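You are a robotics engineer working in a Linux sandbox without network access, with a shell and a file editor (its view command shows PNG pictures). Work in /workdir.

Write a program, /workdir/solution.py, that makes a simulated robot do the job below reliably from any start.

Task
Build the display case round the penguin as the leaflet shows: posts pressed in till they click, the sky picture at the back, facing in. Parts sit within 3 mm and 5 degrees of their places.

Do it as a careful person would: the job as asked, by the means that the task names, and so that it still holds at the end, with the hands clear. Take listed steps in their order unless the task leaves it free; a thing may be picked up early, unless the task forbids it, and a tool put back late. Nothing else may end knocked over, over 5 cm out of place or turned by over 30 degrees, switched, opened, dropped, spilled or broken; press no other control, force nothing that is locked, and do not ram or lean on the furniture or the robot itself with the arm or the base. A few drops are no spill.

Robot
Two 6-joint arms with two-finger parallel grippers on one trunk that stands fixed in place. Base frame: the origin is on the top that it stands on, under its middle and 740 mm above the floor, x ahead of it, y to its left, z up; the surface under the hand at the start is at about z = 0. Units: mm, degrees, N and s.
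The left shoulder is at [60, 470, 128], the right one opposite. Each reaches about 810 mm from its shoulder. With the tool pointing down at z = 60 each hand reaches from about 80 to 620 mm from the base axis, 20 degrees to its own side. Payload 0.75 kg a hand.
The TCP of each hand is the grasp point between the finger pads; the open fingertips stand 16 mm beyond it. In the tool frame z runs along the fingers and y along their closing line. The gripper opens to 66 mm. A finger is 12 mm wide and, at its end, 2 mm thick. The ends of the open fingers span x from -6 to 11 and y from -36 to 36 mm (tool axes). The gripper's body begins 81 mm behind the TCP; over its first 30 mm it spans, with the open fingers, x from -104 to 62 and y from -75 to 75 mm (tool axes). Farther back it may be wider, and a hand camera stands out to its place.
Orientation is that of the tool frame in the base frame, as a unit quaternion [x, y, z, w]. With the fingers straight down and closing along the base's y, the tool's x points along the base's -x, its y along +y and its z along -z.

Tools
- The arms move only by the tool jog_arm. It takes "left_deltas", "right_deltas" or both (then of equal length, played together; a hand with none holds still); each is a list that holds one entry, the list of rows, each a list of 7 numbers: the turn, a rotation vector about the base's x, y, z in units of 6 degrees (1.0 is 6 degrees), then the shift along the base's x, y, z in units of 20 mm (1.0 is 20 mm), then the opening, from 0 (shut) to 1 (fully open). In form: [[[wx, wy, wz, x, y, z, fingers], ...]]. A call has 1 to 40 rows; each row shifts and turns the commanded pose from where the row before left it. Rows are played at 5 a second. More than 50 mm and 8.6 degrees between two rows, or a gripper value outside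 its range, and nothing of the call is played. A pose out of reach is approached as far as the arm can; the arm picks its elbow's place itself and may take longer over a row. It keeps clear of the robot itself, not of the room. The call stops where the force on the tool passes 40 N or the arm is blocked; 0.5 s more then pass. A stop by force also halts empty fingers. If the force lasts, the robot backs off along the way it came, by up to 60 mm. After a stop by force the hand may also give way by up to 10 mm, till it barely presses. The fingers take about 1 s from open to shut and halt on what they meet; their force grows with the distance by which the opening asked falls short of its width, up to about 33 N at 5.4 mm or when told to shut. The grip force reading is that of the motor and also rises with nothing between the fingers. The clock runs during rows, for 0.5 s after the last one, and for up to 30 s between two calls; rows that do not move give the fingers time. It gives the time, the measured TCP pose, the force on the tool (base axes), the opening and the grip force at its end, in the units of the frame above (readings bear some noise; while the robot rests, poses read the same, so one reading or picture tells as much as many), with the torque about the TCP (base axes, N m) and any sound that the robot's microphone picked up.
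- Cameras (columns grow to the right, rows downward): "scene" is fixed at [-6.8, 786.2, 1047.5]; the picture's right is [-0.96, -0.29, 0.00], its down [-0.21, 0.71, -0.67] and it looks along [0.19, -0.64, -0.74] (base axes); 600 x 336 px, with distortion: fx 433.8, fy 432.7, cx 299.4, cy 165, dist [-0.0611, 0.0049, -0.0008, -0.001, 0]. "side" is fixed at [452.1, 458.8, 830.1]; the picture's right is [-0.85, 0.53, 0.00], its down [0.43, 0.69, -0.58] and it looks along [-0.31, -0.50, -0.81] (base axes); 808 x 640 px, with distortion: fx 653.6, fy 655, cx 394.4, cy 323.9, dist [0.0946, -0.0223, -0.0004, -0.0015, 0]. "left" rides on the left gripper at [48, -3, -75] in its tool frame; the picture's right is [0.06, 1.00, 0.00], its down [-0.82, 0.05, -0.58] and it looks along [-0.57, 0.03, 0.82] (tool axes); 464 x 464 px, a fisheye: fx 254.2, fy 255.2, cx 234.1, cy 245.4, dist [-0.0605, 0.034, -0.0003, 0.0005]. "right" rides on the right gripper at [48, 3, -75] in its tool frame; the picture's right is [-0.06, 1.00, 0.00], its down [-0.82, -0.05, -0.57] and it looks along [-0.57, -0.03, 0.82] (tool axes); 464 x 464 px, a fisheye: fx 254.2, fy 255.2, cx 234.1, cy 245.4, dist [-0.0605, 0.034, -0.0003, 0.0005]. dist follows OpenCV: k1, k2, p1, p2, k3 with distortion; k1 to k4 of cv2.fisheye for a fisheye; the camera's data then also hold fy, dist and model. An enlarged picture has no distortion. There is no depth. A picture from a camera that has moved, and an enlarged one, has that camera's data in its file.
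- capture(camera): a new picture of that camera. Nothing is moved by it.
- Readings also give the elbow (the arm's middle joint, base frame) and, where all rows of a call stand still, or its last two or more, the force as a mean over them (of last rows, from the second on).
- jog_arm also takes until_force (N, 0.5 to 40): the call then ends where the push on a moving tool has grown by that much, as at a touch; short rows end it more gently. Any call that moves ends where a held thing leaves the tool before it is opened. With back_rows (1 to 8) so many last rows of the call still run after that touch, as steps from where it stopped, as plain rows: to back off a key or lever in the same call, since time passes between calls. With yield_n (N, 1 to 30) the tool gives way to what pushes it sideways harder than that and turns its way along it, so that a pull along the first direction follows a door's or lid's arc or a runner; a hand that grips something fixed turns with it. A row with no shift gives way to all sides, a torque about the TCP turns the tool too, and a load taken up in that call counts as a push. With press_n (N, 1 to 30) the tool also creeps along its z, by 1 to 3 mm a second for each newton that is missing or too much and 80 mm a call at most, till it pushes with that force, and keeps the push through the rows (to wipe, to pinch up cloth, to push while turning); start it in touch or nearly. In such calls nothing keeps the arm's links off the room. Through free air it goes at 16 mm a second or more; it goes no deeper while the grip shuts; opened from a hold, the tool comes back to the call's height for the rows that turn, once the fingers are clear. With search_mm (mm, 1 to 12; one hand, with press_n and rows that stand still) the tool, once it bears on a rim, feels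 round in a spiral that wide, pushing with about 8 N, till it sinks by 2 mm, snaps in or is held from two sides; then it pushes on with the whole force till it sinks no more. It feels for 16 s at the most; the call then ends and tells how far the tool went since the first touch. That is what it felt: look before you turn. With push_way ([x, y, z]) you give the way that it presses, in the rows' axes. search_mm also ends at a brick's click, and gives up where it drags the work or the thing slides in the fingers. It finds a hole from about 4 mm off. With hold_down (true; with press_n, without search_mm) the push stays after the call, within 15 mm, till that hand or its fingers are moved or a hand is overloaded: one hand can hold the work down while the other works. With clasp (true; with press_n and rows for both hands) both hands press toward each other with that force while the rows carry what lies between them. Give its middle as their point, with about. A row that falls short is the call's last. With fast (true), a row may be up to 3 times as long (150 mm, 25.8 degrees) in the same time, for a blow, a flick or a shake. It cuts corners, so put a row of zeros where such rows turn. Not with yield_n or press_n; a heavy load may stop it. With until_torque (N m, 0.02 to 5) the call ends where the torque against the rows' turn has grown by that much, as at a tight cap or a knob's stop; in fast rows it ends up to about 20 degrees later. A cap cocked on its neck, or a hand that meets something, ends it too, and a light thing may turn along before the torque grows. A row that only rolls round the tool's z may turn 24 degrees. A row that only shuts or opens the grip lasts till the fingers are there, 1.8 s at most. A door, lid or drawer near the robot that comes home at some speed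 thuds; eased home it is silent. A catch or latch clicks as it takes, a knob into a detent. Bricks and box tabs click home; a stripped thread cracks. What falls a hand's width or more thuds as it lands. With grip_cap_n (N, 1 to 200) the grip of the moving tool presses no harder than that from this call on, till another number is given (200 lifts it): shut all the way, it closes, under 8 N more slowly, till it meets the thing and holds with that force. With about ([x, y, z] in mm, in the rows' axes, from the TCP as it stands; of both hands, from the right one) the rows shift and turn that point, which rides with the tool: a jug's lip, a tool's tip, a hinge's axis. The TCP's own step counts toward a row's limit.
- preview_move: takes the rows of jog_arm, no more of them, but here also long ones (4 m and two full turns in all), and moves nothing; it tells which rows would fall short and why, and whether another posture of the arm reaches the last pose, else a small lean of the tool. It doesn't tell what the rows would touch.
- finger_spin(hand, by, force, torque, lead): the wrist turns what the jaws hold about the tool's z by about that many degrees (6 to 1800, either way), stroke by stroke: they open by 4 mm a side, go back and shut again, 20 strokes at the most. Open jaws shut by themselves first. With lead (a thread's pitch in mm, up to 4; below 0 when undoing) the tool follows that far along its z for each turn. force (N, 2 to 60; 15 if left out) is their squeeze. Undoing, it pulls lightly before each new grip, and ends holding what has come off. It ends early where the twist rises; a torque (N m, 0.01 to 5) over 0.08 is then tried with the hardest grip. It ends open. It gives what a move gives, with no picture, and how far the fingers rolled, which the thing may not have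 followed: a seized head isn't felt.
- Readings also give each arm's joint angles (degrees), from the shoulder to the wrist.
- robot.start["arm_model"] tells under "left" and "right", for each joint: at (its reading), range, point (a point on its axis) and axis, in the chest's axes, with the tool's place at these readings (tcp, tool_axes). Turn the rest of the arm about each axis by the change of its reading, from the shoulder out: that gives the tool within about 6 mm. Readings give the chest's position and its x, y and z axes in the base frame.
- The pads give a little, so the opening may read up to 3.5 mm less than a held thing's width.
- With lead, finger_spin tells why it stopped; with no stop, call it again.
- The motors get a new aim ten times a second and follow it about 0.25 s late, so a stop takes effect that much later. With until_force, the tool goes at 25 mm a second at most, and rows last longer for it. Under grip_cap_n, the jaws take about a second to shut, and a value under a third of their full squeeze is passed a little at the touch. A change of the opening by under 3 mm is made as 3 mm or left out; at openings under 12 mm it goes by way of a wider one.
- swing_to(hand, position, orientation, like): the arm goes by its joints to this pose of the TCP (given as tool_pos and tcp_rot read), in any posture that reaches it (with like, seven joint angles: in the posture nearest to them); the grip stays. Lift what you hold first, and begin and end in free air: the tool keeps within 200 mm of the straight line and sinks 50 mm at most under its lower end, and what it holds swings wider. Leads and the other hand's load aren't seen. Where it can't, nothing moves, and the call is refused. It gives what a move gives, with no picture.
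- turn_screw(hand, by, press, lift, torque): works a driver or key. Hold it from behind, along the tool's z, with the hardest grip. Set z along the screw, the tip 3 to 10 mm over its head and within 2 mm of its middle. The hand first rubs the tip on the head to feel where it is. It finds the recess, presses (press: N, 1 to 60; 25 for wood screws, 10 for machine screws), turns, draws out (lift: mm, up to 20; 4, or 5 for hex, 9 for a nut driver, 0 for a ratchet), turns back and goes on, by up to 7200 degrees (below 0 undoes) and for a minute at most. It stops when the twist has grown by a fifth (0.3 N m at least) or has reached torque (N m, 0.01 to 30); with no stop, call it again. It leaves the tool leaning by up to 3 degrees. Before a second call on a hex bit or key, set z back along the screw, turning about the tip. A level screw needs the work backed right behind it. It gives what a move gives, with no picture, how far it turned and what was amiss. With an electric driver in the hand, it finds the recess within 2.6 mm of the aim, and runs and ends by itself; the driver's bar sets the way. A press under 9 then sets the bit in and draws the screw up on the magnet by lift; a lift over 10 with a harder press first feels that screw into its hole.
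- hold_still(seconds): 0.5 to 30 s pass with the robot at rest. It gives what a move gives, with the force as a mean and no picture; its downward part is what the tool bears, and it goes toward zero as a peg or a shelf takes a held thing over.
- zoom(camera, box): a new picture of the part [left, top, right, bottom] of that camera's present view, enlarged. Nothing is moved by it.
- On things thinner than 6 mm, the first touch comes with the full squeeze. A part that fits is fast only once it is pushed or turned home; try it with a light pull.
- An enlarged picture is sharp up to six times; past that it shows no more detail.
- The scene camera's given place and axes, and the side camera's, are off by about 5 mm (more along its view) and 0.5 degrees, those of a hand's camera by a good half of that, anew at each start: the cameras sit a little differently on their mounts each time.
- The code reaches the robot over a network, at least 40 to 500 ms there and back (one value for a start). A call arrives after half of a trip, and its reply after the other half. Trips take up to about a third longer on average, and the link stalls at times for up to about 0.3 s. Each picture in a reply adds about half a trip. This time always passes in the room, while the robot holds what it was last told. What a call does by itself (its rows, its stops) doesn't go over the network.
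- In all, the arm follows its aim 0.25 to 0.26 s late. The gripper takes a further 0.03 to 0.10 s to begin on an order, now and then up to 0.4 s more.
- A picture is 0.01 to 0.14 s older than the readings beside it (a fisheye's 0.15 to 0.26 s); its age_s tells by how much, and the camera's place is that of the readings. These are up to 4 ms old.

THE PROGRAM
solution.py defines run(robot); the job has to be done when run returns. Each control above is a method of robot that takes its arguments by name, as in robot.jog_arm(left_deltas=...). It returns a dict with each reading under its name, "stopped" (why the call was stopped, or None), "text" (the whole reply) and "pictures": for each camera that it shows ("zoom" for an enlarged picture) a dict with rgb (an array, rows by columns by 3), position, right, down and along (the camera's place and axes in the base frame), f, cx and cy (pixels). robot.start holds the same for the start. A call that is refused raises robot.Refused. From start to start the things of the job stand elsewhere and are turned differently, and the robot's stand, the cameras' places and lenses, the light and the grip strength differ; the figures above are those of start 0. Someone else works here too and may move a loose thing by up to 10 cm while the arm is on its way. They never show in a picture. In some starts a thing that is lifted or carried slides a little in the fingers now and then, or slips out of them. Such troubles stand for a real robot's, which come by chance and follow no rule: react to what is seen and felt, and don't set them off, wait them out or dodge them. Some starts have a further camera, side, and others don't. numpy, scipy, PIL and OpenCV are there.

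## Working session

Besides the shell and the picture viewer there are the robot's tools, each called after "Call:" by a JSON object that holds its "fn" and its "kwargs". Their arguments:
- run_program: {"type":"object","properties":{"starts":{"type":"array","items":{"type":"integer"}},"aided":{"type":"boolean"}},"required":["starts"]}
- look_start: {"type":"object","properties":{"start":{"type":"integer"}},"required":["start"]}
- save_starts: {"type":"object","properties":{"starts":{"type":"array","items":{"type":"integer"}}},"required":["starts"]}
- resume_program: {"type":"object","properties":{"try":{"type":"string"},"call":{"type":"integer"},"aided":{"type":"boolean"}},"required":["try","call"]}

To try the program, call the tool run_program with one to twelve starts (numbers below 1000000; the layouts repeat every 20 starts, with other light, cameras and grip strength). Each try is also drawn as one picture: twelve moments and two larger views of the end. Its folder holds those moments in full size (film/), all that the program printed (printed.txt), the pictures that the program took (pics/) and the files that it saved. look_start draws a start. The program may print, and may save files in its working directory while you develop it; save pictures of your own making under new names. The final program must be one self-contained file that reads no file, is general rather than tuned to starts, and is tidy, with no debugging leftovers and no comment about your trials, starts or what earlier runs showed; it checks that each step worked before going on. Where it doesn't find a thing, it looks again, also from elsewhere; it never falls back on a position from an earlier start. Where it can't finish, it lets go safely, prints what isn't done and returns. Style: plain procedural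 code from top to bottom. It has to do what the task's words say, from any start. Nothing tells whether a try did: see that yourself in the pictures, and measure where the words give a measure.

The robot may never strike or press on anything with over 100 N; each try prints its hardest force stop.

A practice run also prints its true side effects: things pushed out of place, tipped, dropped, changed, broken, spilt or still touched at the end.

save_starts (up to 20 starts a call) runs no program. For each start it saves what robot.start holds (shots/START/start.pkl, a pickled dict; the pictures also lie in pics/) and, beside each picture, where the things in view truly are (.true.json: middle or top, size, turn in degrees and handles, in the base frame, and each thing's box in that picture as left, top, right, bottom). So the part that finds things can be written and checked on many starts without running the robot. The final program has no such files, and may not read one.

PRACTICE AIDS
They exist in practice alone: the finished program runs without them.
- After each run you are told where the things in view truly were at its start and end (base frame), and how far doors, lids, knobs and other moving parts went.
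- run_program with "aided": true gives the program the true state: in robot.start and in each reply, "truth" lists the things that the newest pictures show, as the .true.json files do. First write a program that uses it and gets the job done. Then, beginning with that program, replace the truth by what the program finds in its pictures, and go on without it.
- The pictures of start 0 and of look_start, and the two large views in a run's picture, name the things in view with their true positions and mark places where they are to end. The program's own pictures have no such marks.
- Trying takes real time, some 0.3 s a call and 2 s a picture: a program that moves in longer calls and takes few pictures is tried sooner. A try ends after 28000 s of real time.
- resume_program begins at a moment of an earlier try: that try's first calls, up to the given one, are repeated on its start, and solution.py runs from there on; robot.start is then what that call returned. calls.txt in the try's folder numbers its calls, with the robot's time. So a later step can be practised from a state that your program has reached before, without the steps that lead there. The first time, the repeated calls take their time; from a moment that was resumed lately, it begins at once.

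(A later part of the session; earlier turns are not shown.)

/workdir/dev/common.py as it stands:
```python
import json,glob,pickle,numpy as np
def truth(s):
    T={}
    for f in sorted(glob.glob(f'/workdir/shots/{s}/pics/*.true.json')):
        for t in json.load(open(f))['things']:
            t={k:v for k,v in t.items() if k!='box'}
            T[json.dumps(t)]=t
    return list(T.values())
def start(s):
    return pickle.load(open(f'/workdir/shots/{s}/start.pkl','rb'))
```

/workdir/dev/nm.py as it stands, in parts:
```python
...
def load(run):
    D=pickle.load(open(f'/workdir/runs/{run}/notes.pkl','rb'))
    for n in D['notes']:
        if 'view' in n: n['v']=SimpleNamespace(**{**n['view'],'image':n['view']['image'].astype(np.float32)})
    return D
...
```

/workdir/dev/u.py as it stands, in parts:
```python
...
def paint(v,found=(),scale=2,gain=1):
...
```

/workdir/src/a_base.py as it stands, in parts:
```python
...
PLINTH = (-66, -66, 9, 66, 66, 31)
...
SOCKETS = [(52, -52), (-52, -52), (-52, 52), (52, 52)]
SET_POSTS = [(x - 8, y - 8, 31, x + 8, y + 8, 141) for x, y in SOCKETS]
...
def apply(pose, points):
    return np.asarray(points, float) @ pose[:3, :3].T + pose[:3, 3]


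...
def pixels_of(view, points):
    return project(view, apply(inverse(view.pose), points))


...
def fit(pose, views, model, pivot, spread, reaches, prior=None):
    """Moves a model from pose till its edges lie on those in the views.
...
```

```bash
cd /workdir/src; cat d_panes.py e_lid.py z_debug.py x3.py x5.py
```

```text
# ---------------------------------------------------------------- the panes
# A pane's frame has its origin in the middle of its lower edge, x along that edge and z up.
# A slot is the pose of a pane that is just entering its grooves.

SLOTS = {"back": shift(52, 0, 141) @ spin(z=90), "right": shift(0, -52, 141),
         "left": shift(0, 52, 141), "front": shift(-52, 0, 141) @ spin(z=90)}
WATCHED_FROM = {"back": 42, "right": 65, "left": 65, "front": 128}
PANE = (-48, -1.5, 0, 48, 1.5, 109)
FAR, NEAR = (48, 0, 0), (-48, 0, 0)
PANE_LEAN = spin(y=4)


def racked_pane(hand, place):
    return shift(*place, 13) @ spin(z=90 if hand.name == "right" else -90)


def pane_hold(tilt):
    """The deepest hold at this tilt that keeps the fingers off the post under them."""
    return aim((0, 0, 55 + 0.9 * tilt), 0, tilt)


def plan_pane(hands, place, slot):
    """The hand and the hold that take a pane to its slot without stretching an arm too far."""
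    plans = []
    for hand in hands:
        poses = shift(z=35) @ racked_pane(hand, place), hand.kit.case @ slot @ shift(z=12) @ PANE_LEAN
        for tilt in range(39, 55, 3):
            farthest = max(stretch(hand, pose @ pane_hold(tilt)) for pose in poses)
            plans.append((max(farthest, 550) + 0.5 * tilt, hand, pane_hold(tilt)))
    return min(plans, key=lambda plan: plan[0])[1:]


def take_pane(hand, place, hold):
    pane = racked_pane(hand, place)
    move(hand, pane @ shift(-70 if hand.name == "left" else -30, 0, 130) @ hold)
    move(hand, pane @ shift(-35, 0, 85) @ hold)
    look(hand)
    grip(hand, 30, 1)
    move(hand, pane @ shift(-15, 0, 40) @ hold, 80)
    look(hand)
    glide(hand, pane @ hold, pane[:3, :3] @ (15, 0, -40), 6)
    grip(hand, 8, 3)
    grip(hand, 0, 4)
    trace("taken", hand, pane @ hold, (0, 0, 0), hand.reply[hand.name + "_grasp_force"])
    hand.held = inverse(tool_of(hand)) @ pane


def lift_pane(hand):
    pane = pose_of(hand)
    move(hand, shift(z=35) @ pane, 40)
    move(hand, shift(0, 75 if hand.name == "left" else 0, 165) @ pane)


def watch(hand, place, heading):
    """Sends an empty hand to look down at a place on top of the case from its own side."""
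    move(hand, shift(*place) @ spin(z=-heading if hand.name == "left" else heading) @ aim((-135, 0, 85), 0, 38))


def posts_model(slot):
    """The upper outlines of the two posts beside a slot."""
    pair = sorted(SET_POSTS, key=lambda box: np.hypot(box[0] + 8 - slot[0, 3], box[1] + 8 - slot[1, 3]))[:2]

    def model(eye, reach):
        edges = np.concatenate([outline(box, eye, 4, 0.5) for box in pair])
        edges = edges[(edges[:, 0, 2] > 80) & (edges[:, 0, 2] < 140)]
        return [("any", edges[~hidden(edges[:, 0] + edges[:, 2], eye, SET_POSTS)])]

    return model


def pane_model(placing, kind):
    """The lower outline of a pane that has this pose in the case's frame."""
    def model(eye, reach):
        edges = outline(PANE, eye, 4, 0.3)
        edges = edges[edges[:, 0, 2] < 70]
        return [(kind, edges[~hidden(apply(placing, edges[:, 0]), apply(placing, eye), SET_POSTS, 1)])]

    return model


def see_held_pane(hand, other, slot, kind, before):
    """Finds, from both hands' cameras, where the posts stand and how the pane sits in the fingers."""
    kit = hand.kit
    own = look(hand, apply(kit.case @ slot, [(52, -14, -25), (52, 14, -25), (48, 0, 50)]))[1]
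    wide, close = look(other, apply(kit.case @ slot, [(x, 0, z) for x in (-64, 64) for z in (-25, 50)]))
    posts = fit(kit.case, [own, close], posts_model(slot), (kit.case @ slot)[:3, 3],
                (0.01, 0.01, 1, 2, 2, 0.01), (3, 2, 1.5, 1))
    tell("posts", posts, kit.case)
    kit.case = posts.pose
    pane = pose_of(hand)
    model = pane_model(inverse(kit.case) @ pane, kind)
    guess = find_slid(pane, tool_of(hand), model, wide, before)
    say("slid", gap(inverse(pane) @ guess, np.eye(4)) * DEG)
    result = fit(guess, [own, close], model, guess[:3, 3], (0.7, 0.7, 0.7, 1.5, 1.5, 1.5), (2, 1.5, 1, 0.8))
    say("pane", gap(inverse(pane) @ result.pose, np.eye(4)) * DEG, result.doubt, result.edges, round(result.edge_share, 2))
    note("pane", hand, None, result)
    hand.held = inverse(tool_of(hand)) @ result.pose


def leaning(slot, corner, along, height):
    """The pose of a leaning pane that has one corner at this place in the slot."""
    return slot @ shift(along, 0, height) @ PANE_LEAN @ shift(*-np.array(corner))


def peck(hand, goal, point):
    """Glides a point down to its goal, and tries anew if it lands on a rim; tells whether it got there."""
    for _ in range(3):
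        if glide(hand, goal, DOWN, 1.6, point, 5):
            return True
        say("peck")
        bear_down(hand, hand.angles, 0)
        nudge(hand, (0, 0, 4))
    return False


def enter_slot(hand, slot):
    """Leads a leaning pane in by its far corner, then by its near one; tells whether it went in."""
    return (np.linalg.norm(miss_of(hand, leaning(slot, FAR, 47.4, 10), FAR)[1][:2]) < 2.5
            and peck(hand, leaning(slot, FAR, 47.4, -4), FAR) and peck(hand, leaning(slot, NEAR, -47.6, -5), NEAR))


def lower_pane(hand, slot):
    """Sets an entered pane upright and lowers it onto the plinth."""
    glide(hand, slot @ shift(z=-12) @ spin(y=1), DOWN, 2)
    glide(hand, slot @ shift(z=-25), DOWN, 4)
    glide(hand, slot @ shift(z=-112), DOWN, 10)
    bear_down(hand, hand.angles, 0)
    trace("seated", hand, slot @ shift(z=-110))


def set_pane(hand, other, slot, kind, before):
    kit = hand.kit
    move(hand, kit.case @ slot @ shift(z=36) @ PANE_LEAN)
    look(hand)
    for attempt in range(4):
        move(hand, leaning(kit.case @ slot, FAR, 47.4, 28), 60)
        see_held_pane(hand, other, slot, kind, before)
        glide(hand, leaning(kit.case @ slot, FAR, 47.4, 10), DOWN, 3, FAR)
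        see_held_pane(hand, other, slot, kind, before)
        if enter_slot(hand, kit.case @ slot):
            break
        say("NOT IN")
        look(other, apply(kit.case @ slot, [(x, 0, z) for x in (-64, 64) for z in (-25, 50)]))
    else:
        raise Trouble("pane does not go in")
    lower_pane(hand, kit.case @ slot)
    hand.held = np.eye(4)
    grip(hand, 20, 4)
    move(hand, kit.case @ slot @ shift(-10, 0, 60) @ inverse(kit.case @ slot) @ pose_of(hand), 80)
    grip(hand, 66, 1)
    move(hand, kit.case @ slot @ shift(-20, 0, 60) @ inverse(kit.case @ slot) @ pose_of(hand))


def fit_pane(left, right, place, side, kind):
    slot, kit = SLOTS[side], left.kit
    hand, hold = plan_pane([left, right] if side == "left" else [right], place, slot)
    other = left if hand is right else right
    say("PANE", side, hand.name, hold[:3, 3])
    if hand is left:
        move(right, aim((60, -380, 260), 45, 10))
        take_pane(hand, place, hold)
        lift_pane(hand)
        move(hand, kit.case @ shift(-100, 120, 180) @ spin(z=-45))
        watch(other, (kit.case @ slot)[:3, 3], WATCHED_FROM[side])
        before = [snapshot(other)]
    else:
        if side == "right":
            move(hand, aim((0, -260, 260), 70, 30))
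        watch(other, (kit.case @ slot)[:3, 3], WATCHED_FROM[side])
        before = [snapshot(other)]
        take_pane(hand, place, hold)
        before.append(snapshot(other))
        lift_pane(hand)
    for view in before:
        note("before", other, view)
    set_pane(hand, other, slot, kind, before)


# ---------------------------------------------------------------- the lid
# The lid's frame has its origin in the middle of its underside.

LID = (-66, -66, 0, 66, 66, 8)
LID_HOLD = aim((0, 0, 21.5), -55, 30) @ shift(-1, 0, -8)
LID_SEAT = shift(z=141)


def lid_model(eye, reach):
    return [("walnut", outline(LID, eye, 6, 0.3))]


def fit_lid(guess, view):
    """The lid's pose if it lies at about guess, with its brass knob; else None."""
    result = fit(guess, [view], lid_model, guess[:3, 3], (3, 3, 4, 8, 8, 2), (12, 8, 5, 3, 2, 1.5))
    knob = sample(view.image, pixels_of(view, apply(result.pose, [(x, y, 25) for x in (-4, 0, 4) for y in (-4, 0, 4)])))
    tell("lid", result, guess)
    say("knob", np.median(blueness(knob)), result.pose[:3, 3], yaw_of(result.pose))
    if result.edges < 40 or np.median(blueness(knob)) > -0.35:
        return None
    return result.pose @ spin(z=-90 * round((yaw_of(result.pose) - 5) / 90))


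def find_lid(hand):
    for y in (255, 160, 330):
        move(hand, aim((-50, y, 250), -90, 0))
        view = look(hand)[0]
        for guess in square_guesses(view, 17, 3):
            lid = fit_lid(guess @ shift(z=-8), view)
            if lid is not None:
                return lid
    raise Trouble("the lid is not to be seen")


def take_lid(hand):
    lid = find_lid(hand)
    move(hand, lid @ shift(-12, 16, 100) @ LID_HOLD)
    lid = fit_lid(lid, look(hand)[0])
    grip(hand, 48, 1)
    move(hand, lid @ shift(-9, 12, 36) @ LID_HOLD, 80)
    try:
        fit_lid(lid, look(hand)[0])
    except Trouble:
        say("no low look")
    glide(hand, lid @ LID_HOLD, lid[:3, :3] @ (9, -12, -36), 6)
    grip(hand, 20, 4)
    grip(hand, 0, 3)
    trace("taken", hand, lid @ LID_HOLD, (0, 0, 0), hand.reply[hand.name + "_grasp_force"])
    hand.held = inverse(tool_of(hand)) @ lid
    move(hand, shift(z=30) @ lid, 40)
    move(hand, shift(*lid[:2, 3], 185) @ spin(z=yaw_of(lid)))


def see_held_lid(hand, other, before):
    kit = hand.kit
    try:
        own = look(hand)
    except Trouble:
        say("no own look")
        own = []
    wide, close = look(other, apply(kit.case, [(x, y, z) for x in (-70, 70) for y in (-70, 70) for z in (110, 180)]))
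    lid = pose_of(hand)
    guess = find_slid(lid, tool_of(hand), lid_model, wide, before)
    say("slid", gap(inverse(lid) @ guess, np.eye(4)) * DEG)
    result = fit(guess, [close], lid_model, guess[:3, 3], (2, 2, 2, 3, 3, 3), (5, 3, 2, 1.2, 0.8))
    say("lid", gap(inverse(lid) @ result.pose, np.eye(4)) * DEG, result.doubt, result.edges, round(result.edge_share, 2))
    note("lid", hand, None, result)
    hand.held = inverse(tool_of(hand)) @ result.pose


def fit_the_lid(left, right):
    kit = left.kit
    watch(right, apply(kit.case, (-15, -30, 141)), 65)
    see_case(right)
    take_lid(left)
    before = [snapshot(right)]
    note("before", right, before[0])
    move(left, kit.case @ LID_SEAT @ shift(z=40))
    for attempt in range(4):
        move(left, kit.case @ LID_SEAT @ shift(z=34), 60)
        see_held_lid(left, right, before)
        glide(left, kit.case @ LID_SEAT @ shift(z=16), DOWN, 3)
        see_held_lid(left, right, before)
        checkpoint("lidhover")
        if peck(left, kit.case @ LID_SEAT @ shift(z=3), (0, 0, 0)):
            break
    glide(left, kit.case @ LID_SEAT @ shift(z=-3), DOWN, 1.6, limit=5)
    bear_down(left, left.angles, 0)
    left.held = np.eye(4)
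    grip(left, 40, 4)
    move(left, shift(-10, 15, 60) @ pose_of(left), 80)
    look(right, apply(kit.case, [(x, y, z) for x in (-70, 70) for y in (-70, 70) for z in (110, 180)]))


import pickle
np.set_printoptions(precision=2, suppress=True, linewidth=200)
NOTES = []
DEG = np.array([57.296] * 3 + [1] * 3)
DEBUG = SimpleNamespace(calls=0, clock=0.0, hands={})


class Counted:
    def __init__(self, robot):
        self.inner = robot

    def __getattr__(self, name):
        thing = getattr(self.inner, name)
        if name in ("start", "Refused"):
            return thing

        def call(**arguments):
            DEBUG.calls += 1
            return thing(**arguments)
        return call


def record(hand, reply):
    DEBUG.clock = reply["clock"]
    DEBUG.hands[hand.name] = hand
    hand.reply = {k: v for k, v in reply.items() if k not in ("pictures", "truth")}
    if reply.get("heard") or reply.get("stopped"):
        say("   !!", hand.name, reply.get("heard"), reply.get("stopped"))


def note(tag, hand, view=None, result=None, **more):
    entry = dict(tag=tag, hand=hand.name, clock=DEBUG.clock, call=DEBUG.calls, pose=tool_of(hand), mount=hand.mount,
                 width=hand.width, held=hand.held, case=hand.kit.case, **more)
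    if view is not None:
        entry["view"] = {**vars(view), "image": view.image.astype(np.uint8)}
    if result is not None:
        entry["result"] = {k: v for k, v in vars(result).items() if k != "found"}
    NOTES.append(entry)


def say(*words):
    with open("say.txt", "a") as f:
        print(f"{DEBUG.calls:4d} {DEBUG.clock:5.0f} n{len(NOTES) - 1:<3d}", *words, file=f)


def trace(tag, hand, goal, point=(0, 0, 0), *more):
    e = -gap(goal @ shift(*point), pose_of(hand) @ shift(*point)) * DEG
    say(f"  {tag:6}", hand.name[0], " ".join(f"{x:.1f}" for x in e[:3]), "|", " ".join(f"{x:.1f}" for x in e[3:]), "F", *hand.force,
        *(["w", hand.width] if tag != "glide" else []), *[np.round(m, 1) for m in more])


def tell(tag, result, reference):
    say(tag, gap(result.pose, reference) * DEG, "doubt", result.doubt, f"e {result.edges} {result.edge_share:.2f}")


def checkpoint(tag):
    hands = {name: {k: v for k, v in vars(hand).items() if k != "robot"} for name, hand in DEBUG.hands.items()}
    pickle.dump((DEBUG.calls, hands), open(f"state_{tag}.pkl", "wb"))
    say("CHECKPOINT", tag)


def restore(robot, path):
    DEBUG.calls, hands = pickle.load(open(path, "rb"))
    DEBUG.hands = {name: SimpleNamespace(robot=robot, **state) for name, state in hands.items()}
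    return DEBUG.hands["left"], DEBUG.hands["right"]


def run(robot):
    try:
        job(Counted(robot))
    except Trouble as trouble:
        say("TROUBLE", trouble)
        print("TROUBLE", trouble)
    finally:
        pickle.dump(dict(notes=NOTES), open("notes.pkl", "wb"))


def job(robot):
    kit = SimpleNamespace(case=np.eye(4))
    left, right = make_hand(robot, "left", kit), make_hand(robot, "right", kit)
    say(calibrate(left), calibrate(right), left.board[:3, 3], right.board[:3, 3])
    move(right, aim((-90, -230, 250), 30, 10))
    move(right, aim((-70, -200, 200), 55, 30))
    move(left, aim((40, 250, 250), -45, 20))
    for number, (place, socket) in enumerate(zip(RACKED_POSTS, SOCKETS)):
        take_post(left, place)
        set_post(left, right, socket)
        checkpoint(f"post{number}")
    see_case(right)


def job(robot):
    left, right = restore(robot, '/workdir/runs/019_start15/state_back.pkl')
    fit_pane(left, right, RACKED_PANES[3], "left", "tinted")
    checkpoint("left")
    fit_pane(left, right, RACKED_PANES[1], "right", "tinted")
    checkpoint("right")
    fit_pane(left, right, RACKED_PANES[2], "front", "tinted")
    checkpoint("front")
    move(left, aim((0, 255, 250), -90, 10))
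    fit_the_lid(left, right)
```

```bash
cd /workdir; dev/sv 023_start15 532 700 g | cut -c1-170 | head -150; cat dev/nm.py; cat dev/u.py
```

```text
 532 582 n43 CHECKPOINT front
 536 587 n45 case [-0. -0. -0.58 0.34 0.76 -0. ] doubt [0.01 0.01 0.08 0.1 0.08 0.01] e 32 0.58
 538 588 n46 lid [ 1.32 1.91 -2.54 1.34 -0.34 3.6 ] doubt [0.72 0.53 0.13 0.13 0.14 0.61] e 70 0.80
 538 588 n46 knob -0.52629375 [-28.04 256.46 12.6 ] -10.519807648228948
 540 592 n47 lid [-2.4 -0.31 -0.72 -0.51 2.03 -2.08] doubt [0.24 0.22 0.15 0.16 0.14 0.25] e 62 0.78
 540 592 n47 knob -0.52114 [-28.56 258.49 10.53] -11.305187693303665
 543 595 n48 lid [ 0.65 -1.41 1.08 0.55 -2.06 -2.21] doubt [0.14 0.13 0.1 0.08 0.12 0.15] e 60 0.71
 543 595 n48 knob -0.51481074 [-28. 256.44 8.31] -10.218995331599999
 544 596 n48 l 0.4 0.8 0.2 | -5.4 13.4 27.6 F 0.0 0.8 1.7 0
 545 598 n48 l 0.3 0.4 0.2 | -3.3 10.2 22.7 F 0.6 0.6 2.5 0.0
 546 598 n48 l 0.3 0.4 0.2 | -2.5 7.7 17.6 F 0.2 -0.2 3.5 0.4
 547 599 n48 l 0.2 0.0 0.4 | -2.0 5.0 12.1 F 0.7 0.6 2.2 0.3
 548 600 n48 l 0.1 0.1 0.3 | -1.6 2.5 7.0 F 0.2 -0.4 2.0 0.5
 549 601 n48 l -0.1 0.1 -0.0 | -1.3 0.3 3.3 F 0.6 -0.5 1.8 0
 550 602 n48 l 0.0 0.2 -0.1 | -0.7 1.1 1.6 F 0.0 0.5 1.3 0.1
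 551 603 n48 l 0.1 0.3 0.3 | -0.7 0.9 0.3 F -0.3 0.7 2.4 0.0
 552 604 n48 l 0.1 0.3 0.3 | -0.7 0.8 -0.2 F -1.1 0.9 1.6 0.7
 554 608 n48 taken l 0.1 -0.0 0.2 | -0.3 0.0 -0.3 F -0.5 0.0 -0.3 w 20.6 28.8
 560 616 n50 no own look
 562 616 n52 slid [-1.63 -1.15 -0. -0. -0.01 -0.88]
 562 616 n52 lid [ 0.76 -2.51 1.23 2.01 -0.6 -2.77] [0.08 0.08 0.08 0.12 0.42 0.16] 72 0.8
 563 619 n53 l 0.8 -1.7 0.8 | 0.9 -0.5 12.2 F 3.1 -6.5 0.0 3.2
 564 620 n53 l 0.5 -0.9 0.8 | 0.7 0.3 9.6 F 2.3 -5.9 -0.2 3.6
 565 621 n53 l 0.3 -0.7 0.4 | -0.1 -0.2 9.1 F 2.2 -4.9 0.4 6.2
 566 622 n53 l 0.3 -0.3 0.2 | -0.9 0.8 3.1 F 0.4 -0.8 0.2 3.2
 567 623 n53 l 0.3 -0.2 0.2 | -0.3 1.2 2.4 F -0.7 1.3 0.2 3.9
 568 624 n53 l 0.5 -0.2 0.2 | -0.0 0.7 1.1 F -0.2 1.3 0.1 3.7
 569 625 n53 l -0.0 -0.2 0.1 | 0.7 -0.4 0.4 F 0.9 -2.2 0.9 4.3
 570 625 n54 no own look
 572 625 n56 slid [-0. 0. 0. -0.56 0.83 0. ]
 572 625 n56 lid [ 0.02 0.06 0.04 -0.02 0.13 -0.75] [0.07 0.08 0.08 0.12 0.39 0.17] 76 0.84
 572 625 n57 CHECKPOINT lidhover
 573 628 n57 l -0.2 -0.2 0.3 | 1.2 -0.6 12.2 F 0.8 -1.8 1.6 1.1
 574 629 n57 l -0.1 -0.1 0.1 | 0.7 -0.1 9.7 F 0.6 -0.2 1.1 0.2
 575 630 n57 l -0.0 -0.1 0.2 | 0.4 0.2 7.7 F 0.2 -1.4 1.0 0
 576 631 n57 l -0.0 -0.1 0.3 | 0.1 -0.2 7.6 F -0.2 -0.9 1.7 1.5
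 577 632 n57 l -0.0 -0.1 0.3 | -0.2 0.1 6.0 F 0.7 0.2 0.3 1.5
 578 633 n57 l -0.2 -0.2 0.3 | -0.3 -0.3 4.6 F 0.1 0.0 0.9 1.7
 579 634 n57 l -0.2 -0.2 0.3 | -0.4 0.2 2.4 F 0.3 -0.6 1.1 1.1
 580 635 n57 l -0.2 -0.2 0.3 | -0.3 -0.0 2.2 F 0.6 -0.3 0.1 2.1
 581 636 n57 l -0.2 -0.3 0.1 | -0.0 -0.5 1.9 F -0.7 0.1 6.5 3.0
 582 637 n57 l -0.5 -0.3 0.1 | 0.2 -1.1 2.0 F 0.3 -1.0 8.1 4.3
 582 637 n57 peck
 585 640 n57 l -0.4 -0.3 -0.3 | 0.5 -0.4 2.5 F 0.2 -0.9 1.4 1.6
 586 641 n57 l -0.6 -0.1 0.3 | 0.6 -0.3 2.4 F -0.3 1.4 0.1 2.7
 587 642 n57 l -0.4 -0.2 0.2 | 0.7 -0.3 2.1 F -0.1 0.0 1.5 3.7
 588 643 n57 l -0.5 -0.3 0.4 | 0.8 -0.5 2.2 F 1.0 -0.6 2.9 4.9
 589 644 n57 l -0.5 -0.2 0.1 | 0.7 -0.5 2.1 F -0.2 0.8 3.9 6.0
 590 644 n57 l -0.5 -0.2 0.1 | 0.7 -0.5 2.1 F 0.0 1.0 5.9 7.2
 590 644 n57 peck
 593 648 n57 l -0.2 -0.2 0.0 | 0.8 1.0 2.3 F 0.4 0.7 -0.3 1.4
 594 648 n57 l -0.3 -0.2 0.0 | 0.9 0.0 2.1 F -0.7 3.8 -2.3 2.4
 595 649 n57 l -0.4 -0.1 0.1 | 0.8 -0.1 2.0 F 0.4 0.1 0.8 3.5
 596 650 n57 l -0.4 -0.1 0.2 | 0.8 -0.2 2.0 F 0.5 -1.0 2.6 4.7
 597 651 n57 l -0.5 -0.2 0.2 | 1.0 -0.6 2.1 F 1.5 -0.9 2.5 5.9
 598 652 n57 l -0.8 -0.3 0.1 | 1.4 -1.5 2.0 F 0.4 -1.6 5.6 7.1
 599 653 n57 l -0.8 -0.3 0.1 | 1.4 -1.5 2.0 F 0.3 1.5 5.0 8.3
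 600 654 n57 l -0.7 -0.5 0.2 | 1.5 -1.5 2.0 F 2.4 -2.1 8.3 9.5
 600 654 n57 peck
 604 658 n58 no own look
 606 658 n60 slid [-0. -0. 0. -0.56 0.83 1. ]
 606 658 n60 lid [ 0.42 0.07 0.2 -0.19 0.64 1.08] [0.08 0.08 0.09 0.13 0.47 0.16] 71 0.79
 607 660 n61 l 0.3 0.3 -0.0 | -0.4 0.4 18.6 F 1.9 -2.8 -0.9 4.4
 608 662 n61 l -0.1 -0.0 -0.1 | 0.7 -0.9 16.9 F 0.7 -1.8 2.1 5.8
 609 662 n61 l -0.2 -0.1 -0.0 | 1.0 -1.0 14.5 F 0.7 -0.8 0.7 6.4
 610 664 n61 l -0.0 -0.1 0.5 | 0.4 0.1 11.6 F 2.5 -4.8 0.2 6.4
 611 664 n61 l -0.1 -0.2 0.5 | 0.1 0.2 9.4 F 0.7 -4.1 -0.2 7.3
 612 665 n61 l -0.1 -0.0 -0.0 | -1.0 -0.3 6.6 F -0.4 -0.1 0.8 7.5
 613 666 n61 l -0.2 0.0 -0.1 | -0.5 0.2 5.4 F -0.5 -0.8 1.9 9.3
 614 667 n61 l -0.1 0.1 0.0 | -0.2 0.3 2.0 F 0.4 -1.1 1.7 8.3
 615 668 n61 l -0.1 0.1 0.1 | -0.3 -0.0 1.3 F -0.4 0.4 0.5 8.8
 616 669 n61 l -0.2 0.1 -0.1 | -0.1 -0.6 0.4 F -0.1 -1.0 1.5 9.1
 617 669 n62 no own look
 619 669 n64 slid [-0. -0. -0. -0.55 0.83 -1. ]
 619 669 n64 lid [ 0.06 -0.02 0.1 -0.16 -0.67 -1.04] [0.07 0.08 0.08 0.12 0.41 0.17] 74 0.82
 619 669 n65 CHECKPOINT lidhover
 620 672 n65 l -0.1 0.1 0.0 | -0.1 -1.1 10.4 F -0.5 0.6 1.0 0
 621 673 n65 l -0.1 0.1 0.0 | -0.4 -1.0 8.5 F 0.5 -0.9 1.0 0
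 622 674 n65 l 0.1 0.1 0.2 | -0.0 0.3 5.0 F 0.7 -1.5 1.1 0
 623 675 n65 l -0.1 0.1 0.0 | -0.1 0.4 3.0 F 0.1 -0.8 1.2 0
 624 676 n65 l -0.2 0.0 0.2 | 0.0 0.1 2.7 F 1.0 -1.0 1.6 1.1
 625 677 n65 l -0.3 -0.1 0.0 | 0.2 -0.6 2.0 F -0.4 -1.3 4.1 1.6
 626 678 n65 l -0.5 -0.2 0.0 | 0.4 -1.4 2.0 F -0.6 -0.7 6.7 2.7
 626 678 n65 peck
 629 681 n65 l -0.4 -0.3 -0.2 | 0.5 -1.0 2.3 F 0.9 -3.9 -2.0 1.4
 630 682 n65 l -0.3 -0.5 -0.2 | 0.5 -0.8 2.2 F 2.6 -4.9 -0.4 2.6
 631 683 n65 l -0.5 -0.3 -0.1 | -0.1 -0.9 2.3 F 2.0 -5.2 -0.7 3.8
 632 684 n65 l -0.5 -0.2 -0.2 | -0.4 -0.3 2.1 F 1.7 -6.2 0.5 4.8
 633 685 n65 l -0.5 -0.3 -0.1 | -0.4 -0.3 2.1 F -1.3 1.6 1.4 6.0
 634 686 n65 l -0.5 -0.3 -0.1 | -0.4 -0.3 2.1 F 0.4 1.4 2.2 7.2
 635 687 n65 l -0.5 -0.3 -0.1 | -0.4 -0.4 2.1 F -0.3 0.9 2.9 8.4
 636 688 n65 l -0.6 -0.3 -0.3 | -0.3 -0.7 2.1 F -0.2 2.7 5.9 9.6
 637 689 n65 l -0.6 -0.3 -0.3 | -0.3 -0.6 2.1 F -0.1 0.6 5.0 10.8
 638 690 n65 l -0.6 -0.3 -0.3 | -0.3 -0.7 2.1 F -0.9 -0.1 8.3 12.0
 638 690 n65 peck
 641 693 n65 l -0.4 0.1 -0.5 | -1.3 -0.3 2.3 F -0.7 2.6 0.9 1.4
 642 694 n65 l -0.4 -0.2 0.0 | 0.2 -0.3 1.9 F -0.9 3.0 0.5 2.2
 643 695 n65 l -0.4 -0.2 0.0 | 0.2 -0.4 1.9 F -1.0 0.4 2.5 3.4
 644 696 n65 l -0.6 -0.3 0.0 | 0.9 -1.1 2.1 F 0.5 0.1 3.3 4.7
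 645 697 n65 l -0.5 -0.5 0.0 | 1.1 -1.3 2.1 F -0.6 1.0 4.5 5.9
 646 698 n65 l -0.5 -0.3 0.2 | 0.9 -1.1 2.1 F -0.2 0.9 1.9 7.1
 647 699 n65 l -0.5 -0.4 0.1 | 0.9 -1.1 2.1 F 1.6 -2.0 6.7 8.3
 647 699 n65 peck
 651 702 n66 no own look
 653 702 n68 slid [ 0. -0. 0. -0.55 0.84 1. ]
 653 702 n68 lid [-0.09 -0.05 0.48 -0.37 0.05 1.48] [0.08 0.08 0.09 0.13 0.46 0.16] 71 0.79
 654 705 n69 l -0.4 -0.2 0.2 | -0.8 -1.8 18.6 F 1.1 0.4 1.4 5.5
 655 706 n69 l -0.2 -0.0 0.1 | -1.2 -1.7 14.8 F -1.0 1.3 -1.3 4.6
 656 707 n69 l 0.1 0.1 0.2 | -0.8 -0.6 13.1 F 1.1 -0.9 1.0 6.0
 657 708 n69 l 0.0 0.1 0.1 | -1.0 -0.2 10.3 F 1.0 -1.6 0.9 6.2
 658 709 n69 l -0.1 0.1 0.1 | -0.1 -0.8 7.5 F -0.6 -0.8 1.1 6.3
 659 710 n69 l -0.1 0.1 0.1 | 0.6 -0.5 4.4 F -0.1 -1.3 1.5 6.2
 660 711 n69 l 0.0 0.1 0.2 | 0.1 0.3 1.4 F 0.4 -1.4 1.4 5.2
 661 712 n69 l 0.0 0.1 0.2 | 0.3 -0.4 -0.6 F 0.3 -1.2 1.9 4.4
 662 712 n70 no own look
 664 712 n72 slid [-0. -0. 0. 0. -0. -1.]
 664 712 n72 lid [-0.09 -0.04 0.01 0.56 -0. -1.35] [0.07 0.08 0.08 0.12 0.4 0.18] 75 0.83
 664 712 n73 CHECKPOINT lidhover
 665 715 n73 l 0.0 0.2 0.1 | 0.5 0.5 7.8 F 1.2 -0.8 1.3 0
 666 716 n73 l -0.0 0.1 0.2 | 0.4 0.9 5.0 F 2.0 -1.0 1.1 0
 667 717 n73 l -0.2 0.2 0.1 | 0.5 0.3 4.9 F 0.5 -0.6 1.0 1.5
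 668 718 n73 l -0.2 0.2 0.1 | 0.7 0.0 3.8 F 0.4 -0.7 1.3 2.0
 669 719 n73 l -0.2 0.0 0.2 | 0.3 -0.3 2.2 F 0.5 -1.6 3.6 2.0
 670 720 n73 l -0.4 -0.0 0.2 | 0.5 -0.8 2.1 F 1.3 -0.9 5.8 3.1
 671 721 n73 l -0.4 -0.0 0.2 | 0.5 -0.8 2.1 F 0.6 -1.4 6.1 4.3
 671 721 n73 peck
 674 724 n73 l 0.0 0.1 0.4 | -0.1 0.6 2.0 F -1.2 3.2 -1.0 1.2
 675 725 n73 l 0.0 0.1 0.4 | -0.1 0.6 2.0 F -0.6 3.7 -0.6 2.4
 676 726 n73 l 0.0 0.1 0.4 | -0.1 0.5 1.9 F -1.2 1.8 1.7 3.5
 677 726 n73 l -0.1 0.1 0.4 | 0.0 0.2 1.9 F -1.1 1.5 3.7 4.7
 678 728 n73 l -0.3 -0.1 0.3 | 0.6 -0.8 2.0 F -1.1 2.2 5.5 6.0
 679 728 n73 l -0.4 -0.2 0.3 | 1.0 -1.1 2.0 F -0.5 2.6 7.9 7.2
 679 728 n73 peck
 682 732 n73 l -0.1 -0.3 0.2 | 0.4 -0.3 2.5 F 0.1 -2.6 -1.6 1.6
 683 733 n73 l -0.3 -0.3 0.2 | 0.6 -0.5 3.0 F 2.4 -4.2 -1.5 3.3
 684 734 n73 l -0.5 -0.5 0.2 | 0.7 -1.1 2.7 F 2.2 -5.4 -0.1 4.3
 685 735 n73 l -0.6 -0.4 0.1 | 0.7 -1.4 2.7 F 2.1 -5.8 0.6 5.5
 686 736 n73 l -0.6 -0.4 0.2 | 0.4 -0.7 2.1 F 1.2 -0.8 -0.3 6.1
 687 736 n73 l -0.6 -0.4 0.2 | 0.3 -0.8 2.1 F 0.1 1.0 3.0 7.3
 688 738 n73 l -0.6 -0.4 0.2 | 0.3 -0.7 2.1 F 0.0 -0.4 2.9 8.5
 689 738 n73 l -0.6 -0.4 0.2 | 0.3 -0.7 2.1 F 0.0 -1.4 5.6 9.7
 690 740 n73 l -0.6 -0.4 0.2 | 0.3 -0.7 2.1 F 0.1 2.1 3.9 10.9
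 691 740 n73 l -0.6 -0.4 0.2 | 0.3 -0.7 2.1 F 0.2 1.1 5.5 12.1
 691 740 n73 peck
 695 744 n74 no own look
 697 744 n76 slid [ 0. -0. -0. -0.01 0.01 1. ]
 697 744 n76 lid [ 0.31 0.17 1.18 -0.03 0.4 0.92] [0.08 0.08 0.09 0.13 0.47 0.16] 71 0.79
 698 747 n77 l -0.2 0.1 0.5 | 0.1 -2.1 19.1 F 1.9 -5.5 0.7 5.5
 699 748 n77 l -0.3 0.0 0.5 | 1.4 -1.8 17.2 F 1.3 -6.4 0.4 6.6
 700 749 n77 l -0.1 0.2 0.5 | 0.7 -0.5 12.7 F 2.1 -6.2 -0.1 5.1
"""montage of notes: run [filter] [first] [last]"""
from u import *
def load(run):
    D=pickle.load(open(f'/workdir/runs/{run}/notes.pkl','rb'))
    for n in D['notes']:
        if 'view' in n: n['v']=SimpleNamespace(**{**n['view'],'image':n['view']['image'].astype(np.float32)})
    return D
if __name__=='__main__':
    N=load(sys.argv[1])['notes']; I=eval(sys.argv[2]) if len(sys.argv)>2 else range(len(N)); ims=[]
    for i in I:
        n=N[i]
        if 'v' not in n: continue
        im=paint(n['v'],scale=1); cv2.putText(im,f"{i%len(N)} {n['tag']} {n['hand'][0]} {n['clock']:.0f}",(5,20),0,.6,(0,0,255),2); ims.append(im)
    sheet(ims)
import sys,pickle,time,os
sys.path[:0]=['/workdir/src','/workdir/dev']
import a_base
from a_base import *
from common import *
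np.set_printoptions(precision=2,suppress=True,linewidth=170)
DEG=np.array([57.296]*3+[1]*3)
def toolT(r,h):
    T=shift(*r[h+'_tool_pos']); T[:3,:3]=Rotation.from_quat(r[h+'_tcp_rot']).as_matrix(); return T
def paint(v,found=(),scale=2,gain=1):
    im=cv2.resize(np.clip(v.image[:,:,::-1]*gain,0,255).astype(np.uint8),None,fx=scale,fy=scale,interpolation=cv2.INTER_CUBIC).copy()
    for kind,o,w in found:
        if w is not v: continue
        for q,off in zip(o[5],o[2]):
            a=(q[:2]+.5)*scale-.5
            if np.isnan(off): cv2.circle(im,tuple(int(x) for x in a*8),8,(0,0,255),-1,cv2.LINE_AA,3)
            else:
                cv2.line(im,tuple(int(x) for x in a*8),tuple(int(x) for x in (a+q[2:]*off*scale)*8),(0,255,255),1,cv2.LINE_AA,3); cv2.circle(im,tuple(int(x) for x in a*8),8,(0,255,0),-1,cv2.LINE_AA,3)
    return im
def sheet(ims,n=4,name='/workdir/dev/t.png'):
    ims=list(ims)
    while len(ims)%n: ims.append(ims[0]*0)
    cv2.imwrite(name,np.vstack([np.hstack(ims[i:i+n]) for i in range(0,len(ims),n)]))
def brief(r): return 'none' if r is None else f"e {r.edges} {r.edge_share:.2f} l {r.lines} {r.line_share:.2f}"
```

```bash
cd /workdir/dev; python3 nm.py 023_start15 '[45,48,50,51,52,54,55,56]'; ls ../runs/023_start15 ../runs/023_start15/film
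```

```text
../runs/023_start15:
calls.txt
film
film.png
notes.pkl
pics
printed.txt
say.txt
solution.py
state_front.pkl
state_left.pkl
state_lidhover.pkl
state_right.pkl

../runs/023_start15/film:
00_0s.png
01_38s.png
02_73s.png
03_108s.png
04_151s.png
05_207s.png
06_257s.png
07_358s.png
08_492s.png
09_606s.png
10_709s.png
11_797s.png
```

View /workdir/dev/t.png

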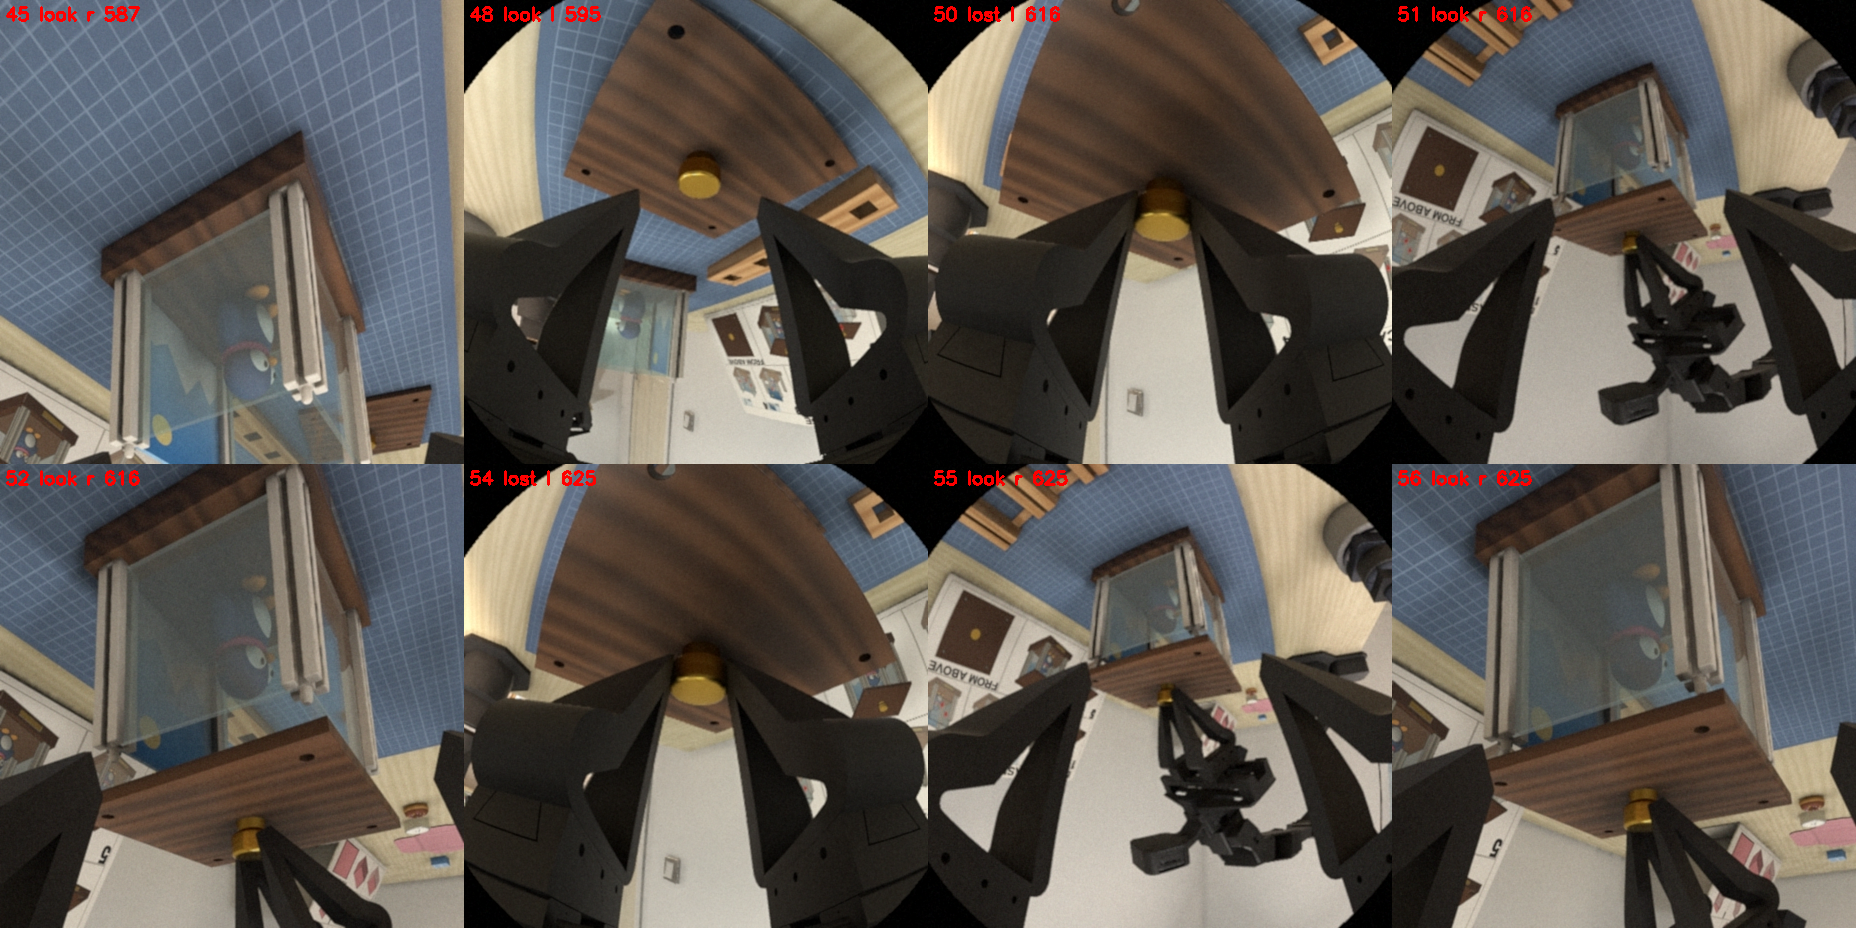

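```bash
cd /workdir/dev; cat > t50.py <<'EOF'
from nm import *
exec(open('/workdir/src/d_panes.py').read().split('def racked_pane')[0])
exec(open('/workdir/src/e_lid.py').read().split('def fit_lid')[0])
N=load('023_start15')['notes']
def draw(im,v,pose,box,col,s):
    c=np.array(box,float).reshape(2,3)
    for a in range(3):
        i,j=(a+1)%3,(a+2)%3
        for p in (0,1):
            for q in (0,1):
                A=c[0].copy();A[i]=c[p,i];A[j]=c[q,j];B=A.copy();B[a]=c[1,a]
                px=(pixels_of(v,apply(pose,np.linspace(A,B,12)))+.5)*s-.5
                cv2.polylines(im,[(px*8).astype(np.int32)],False,col,1,cv2.LINE_AA,3)
def circ(im,v,pose,c,r,col,s):
    t=np.linspace(0,6.29,30); P=np.c_[c[0]+r*np.cos(t),c[1]+r*np.sin(t),0*t+c[2]]
    px=(pixels_of(v,apply(pose,P))+.5)*s-.5
    cv2.polylines(im,[(px*8).astype(np.int32)],False,col,1,cv2.LINE_AA,3)
if __name__=='__main__':
    v=N[56]['v']; lid=N[57]['result']['pose']; case=N[57]['case']
    r=fit(lid,[v],lid_model,lid[:3,3],(2,2,2,3,3,3),(1.2,.8))
    s=3
    im=paint(v,r.found,scale=s,gain=1.5)
    for x,y in SOCKETS:
        circ(im,v,lid,(x,y,8),3.2,(255,255,0),s); circ(im,v,case,(x,y,148),2.5,(255,0,255),s)
    for b in SET_POSTS: draw(im,v,case,b,(255,0,255),s)
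    draw(im,v,case,PLINTH,(255,0,255),s)
    cv2.imwrite('t.png',im)
EOF
python3 t50.py
```

```text
(no output)
```

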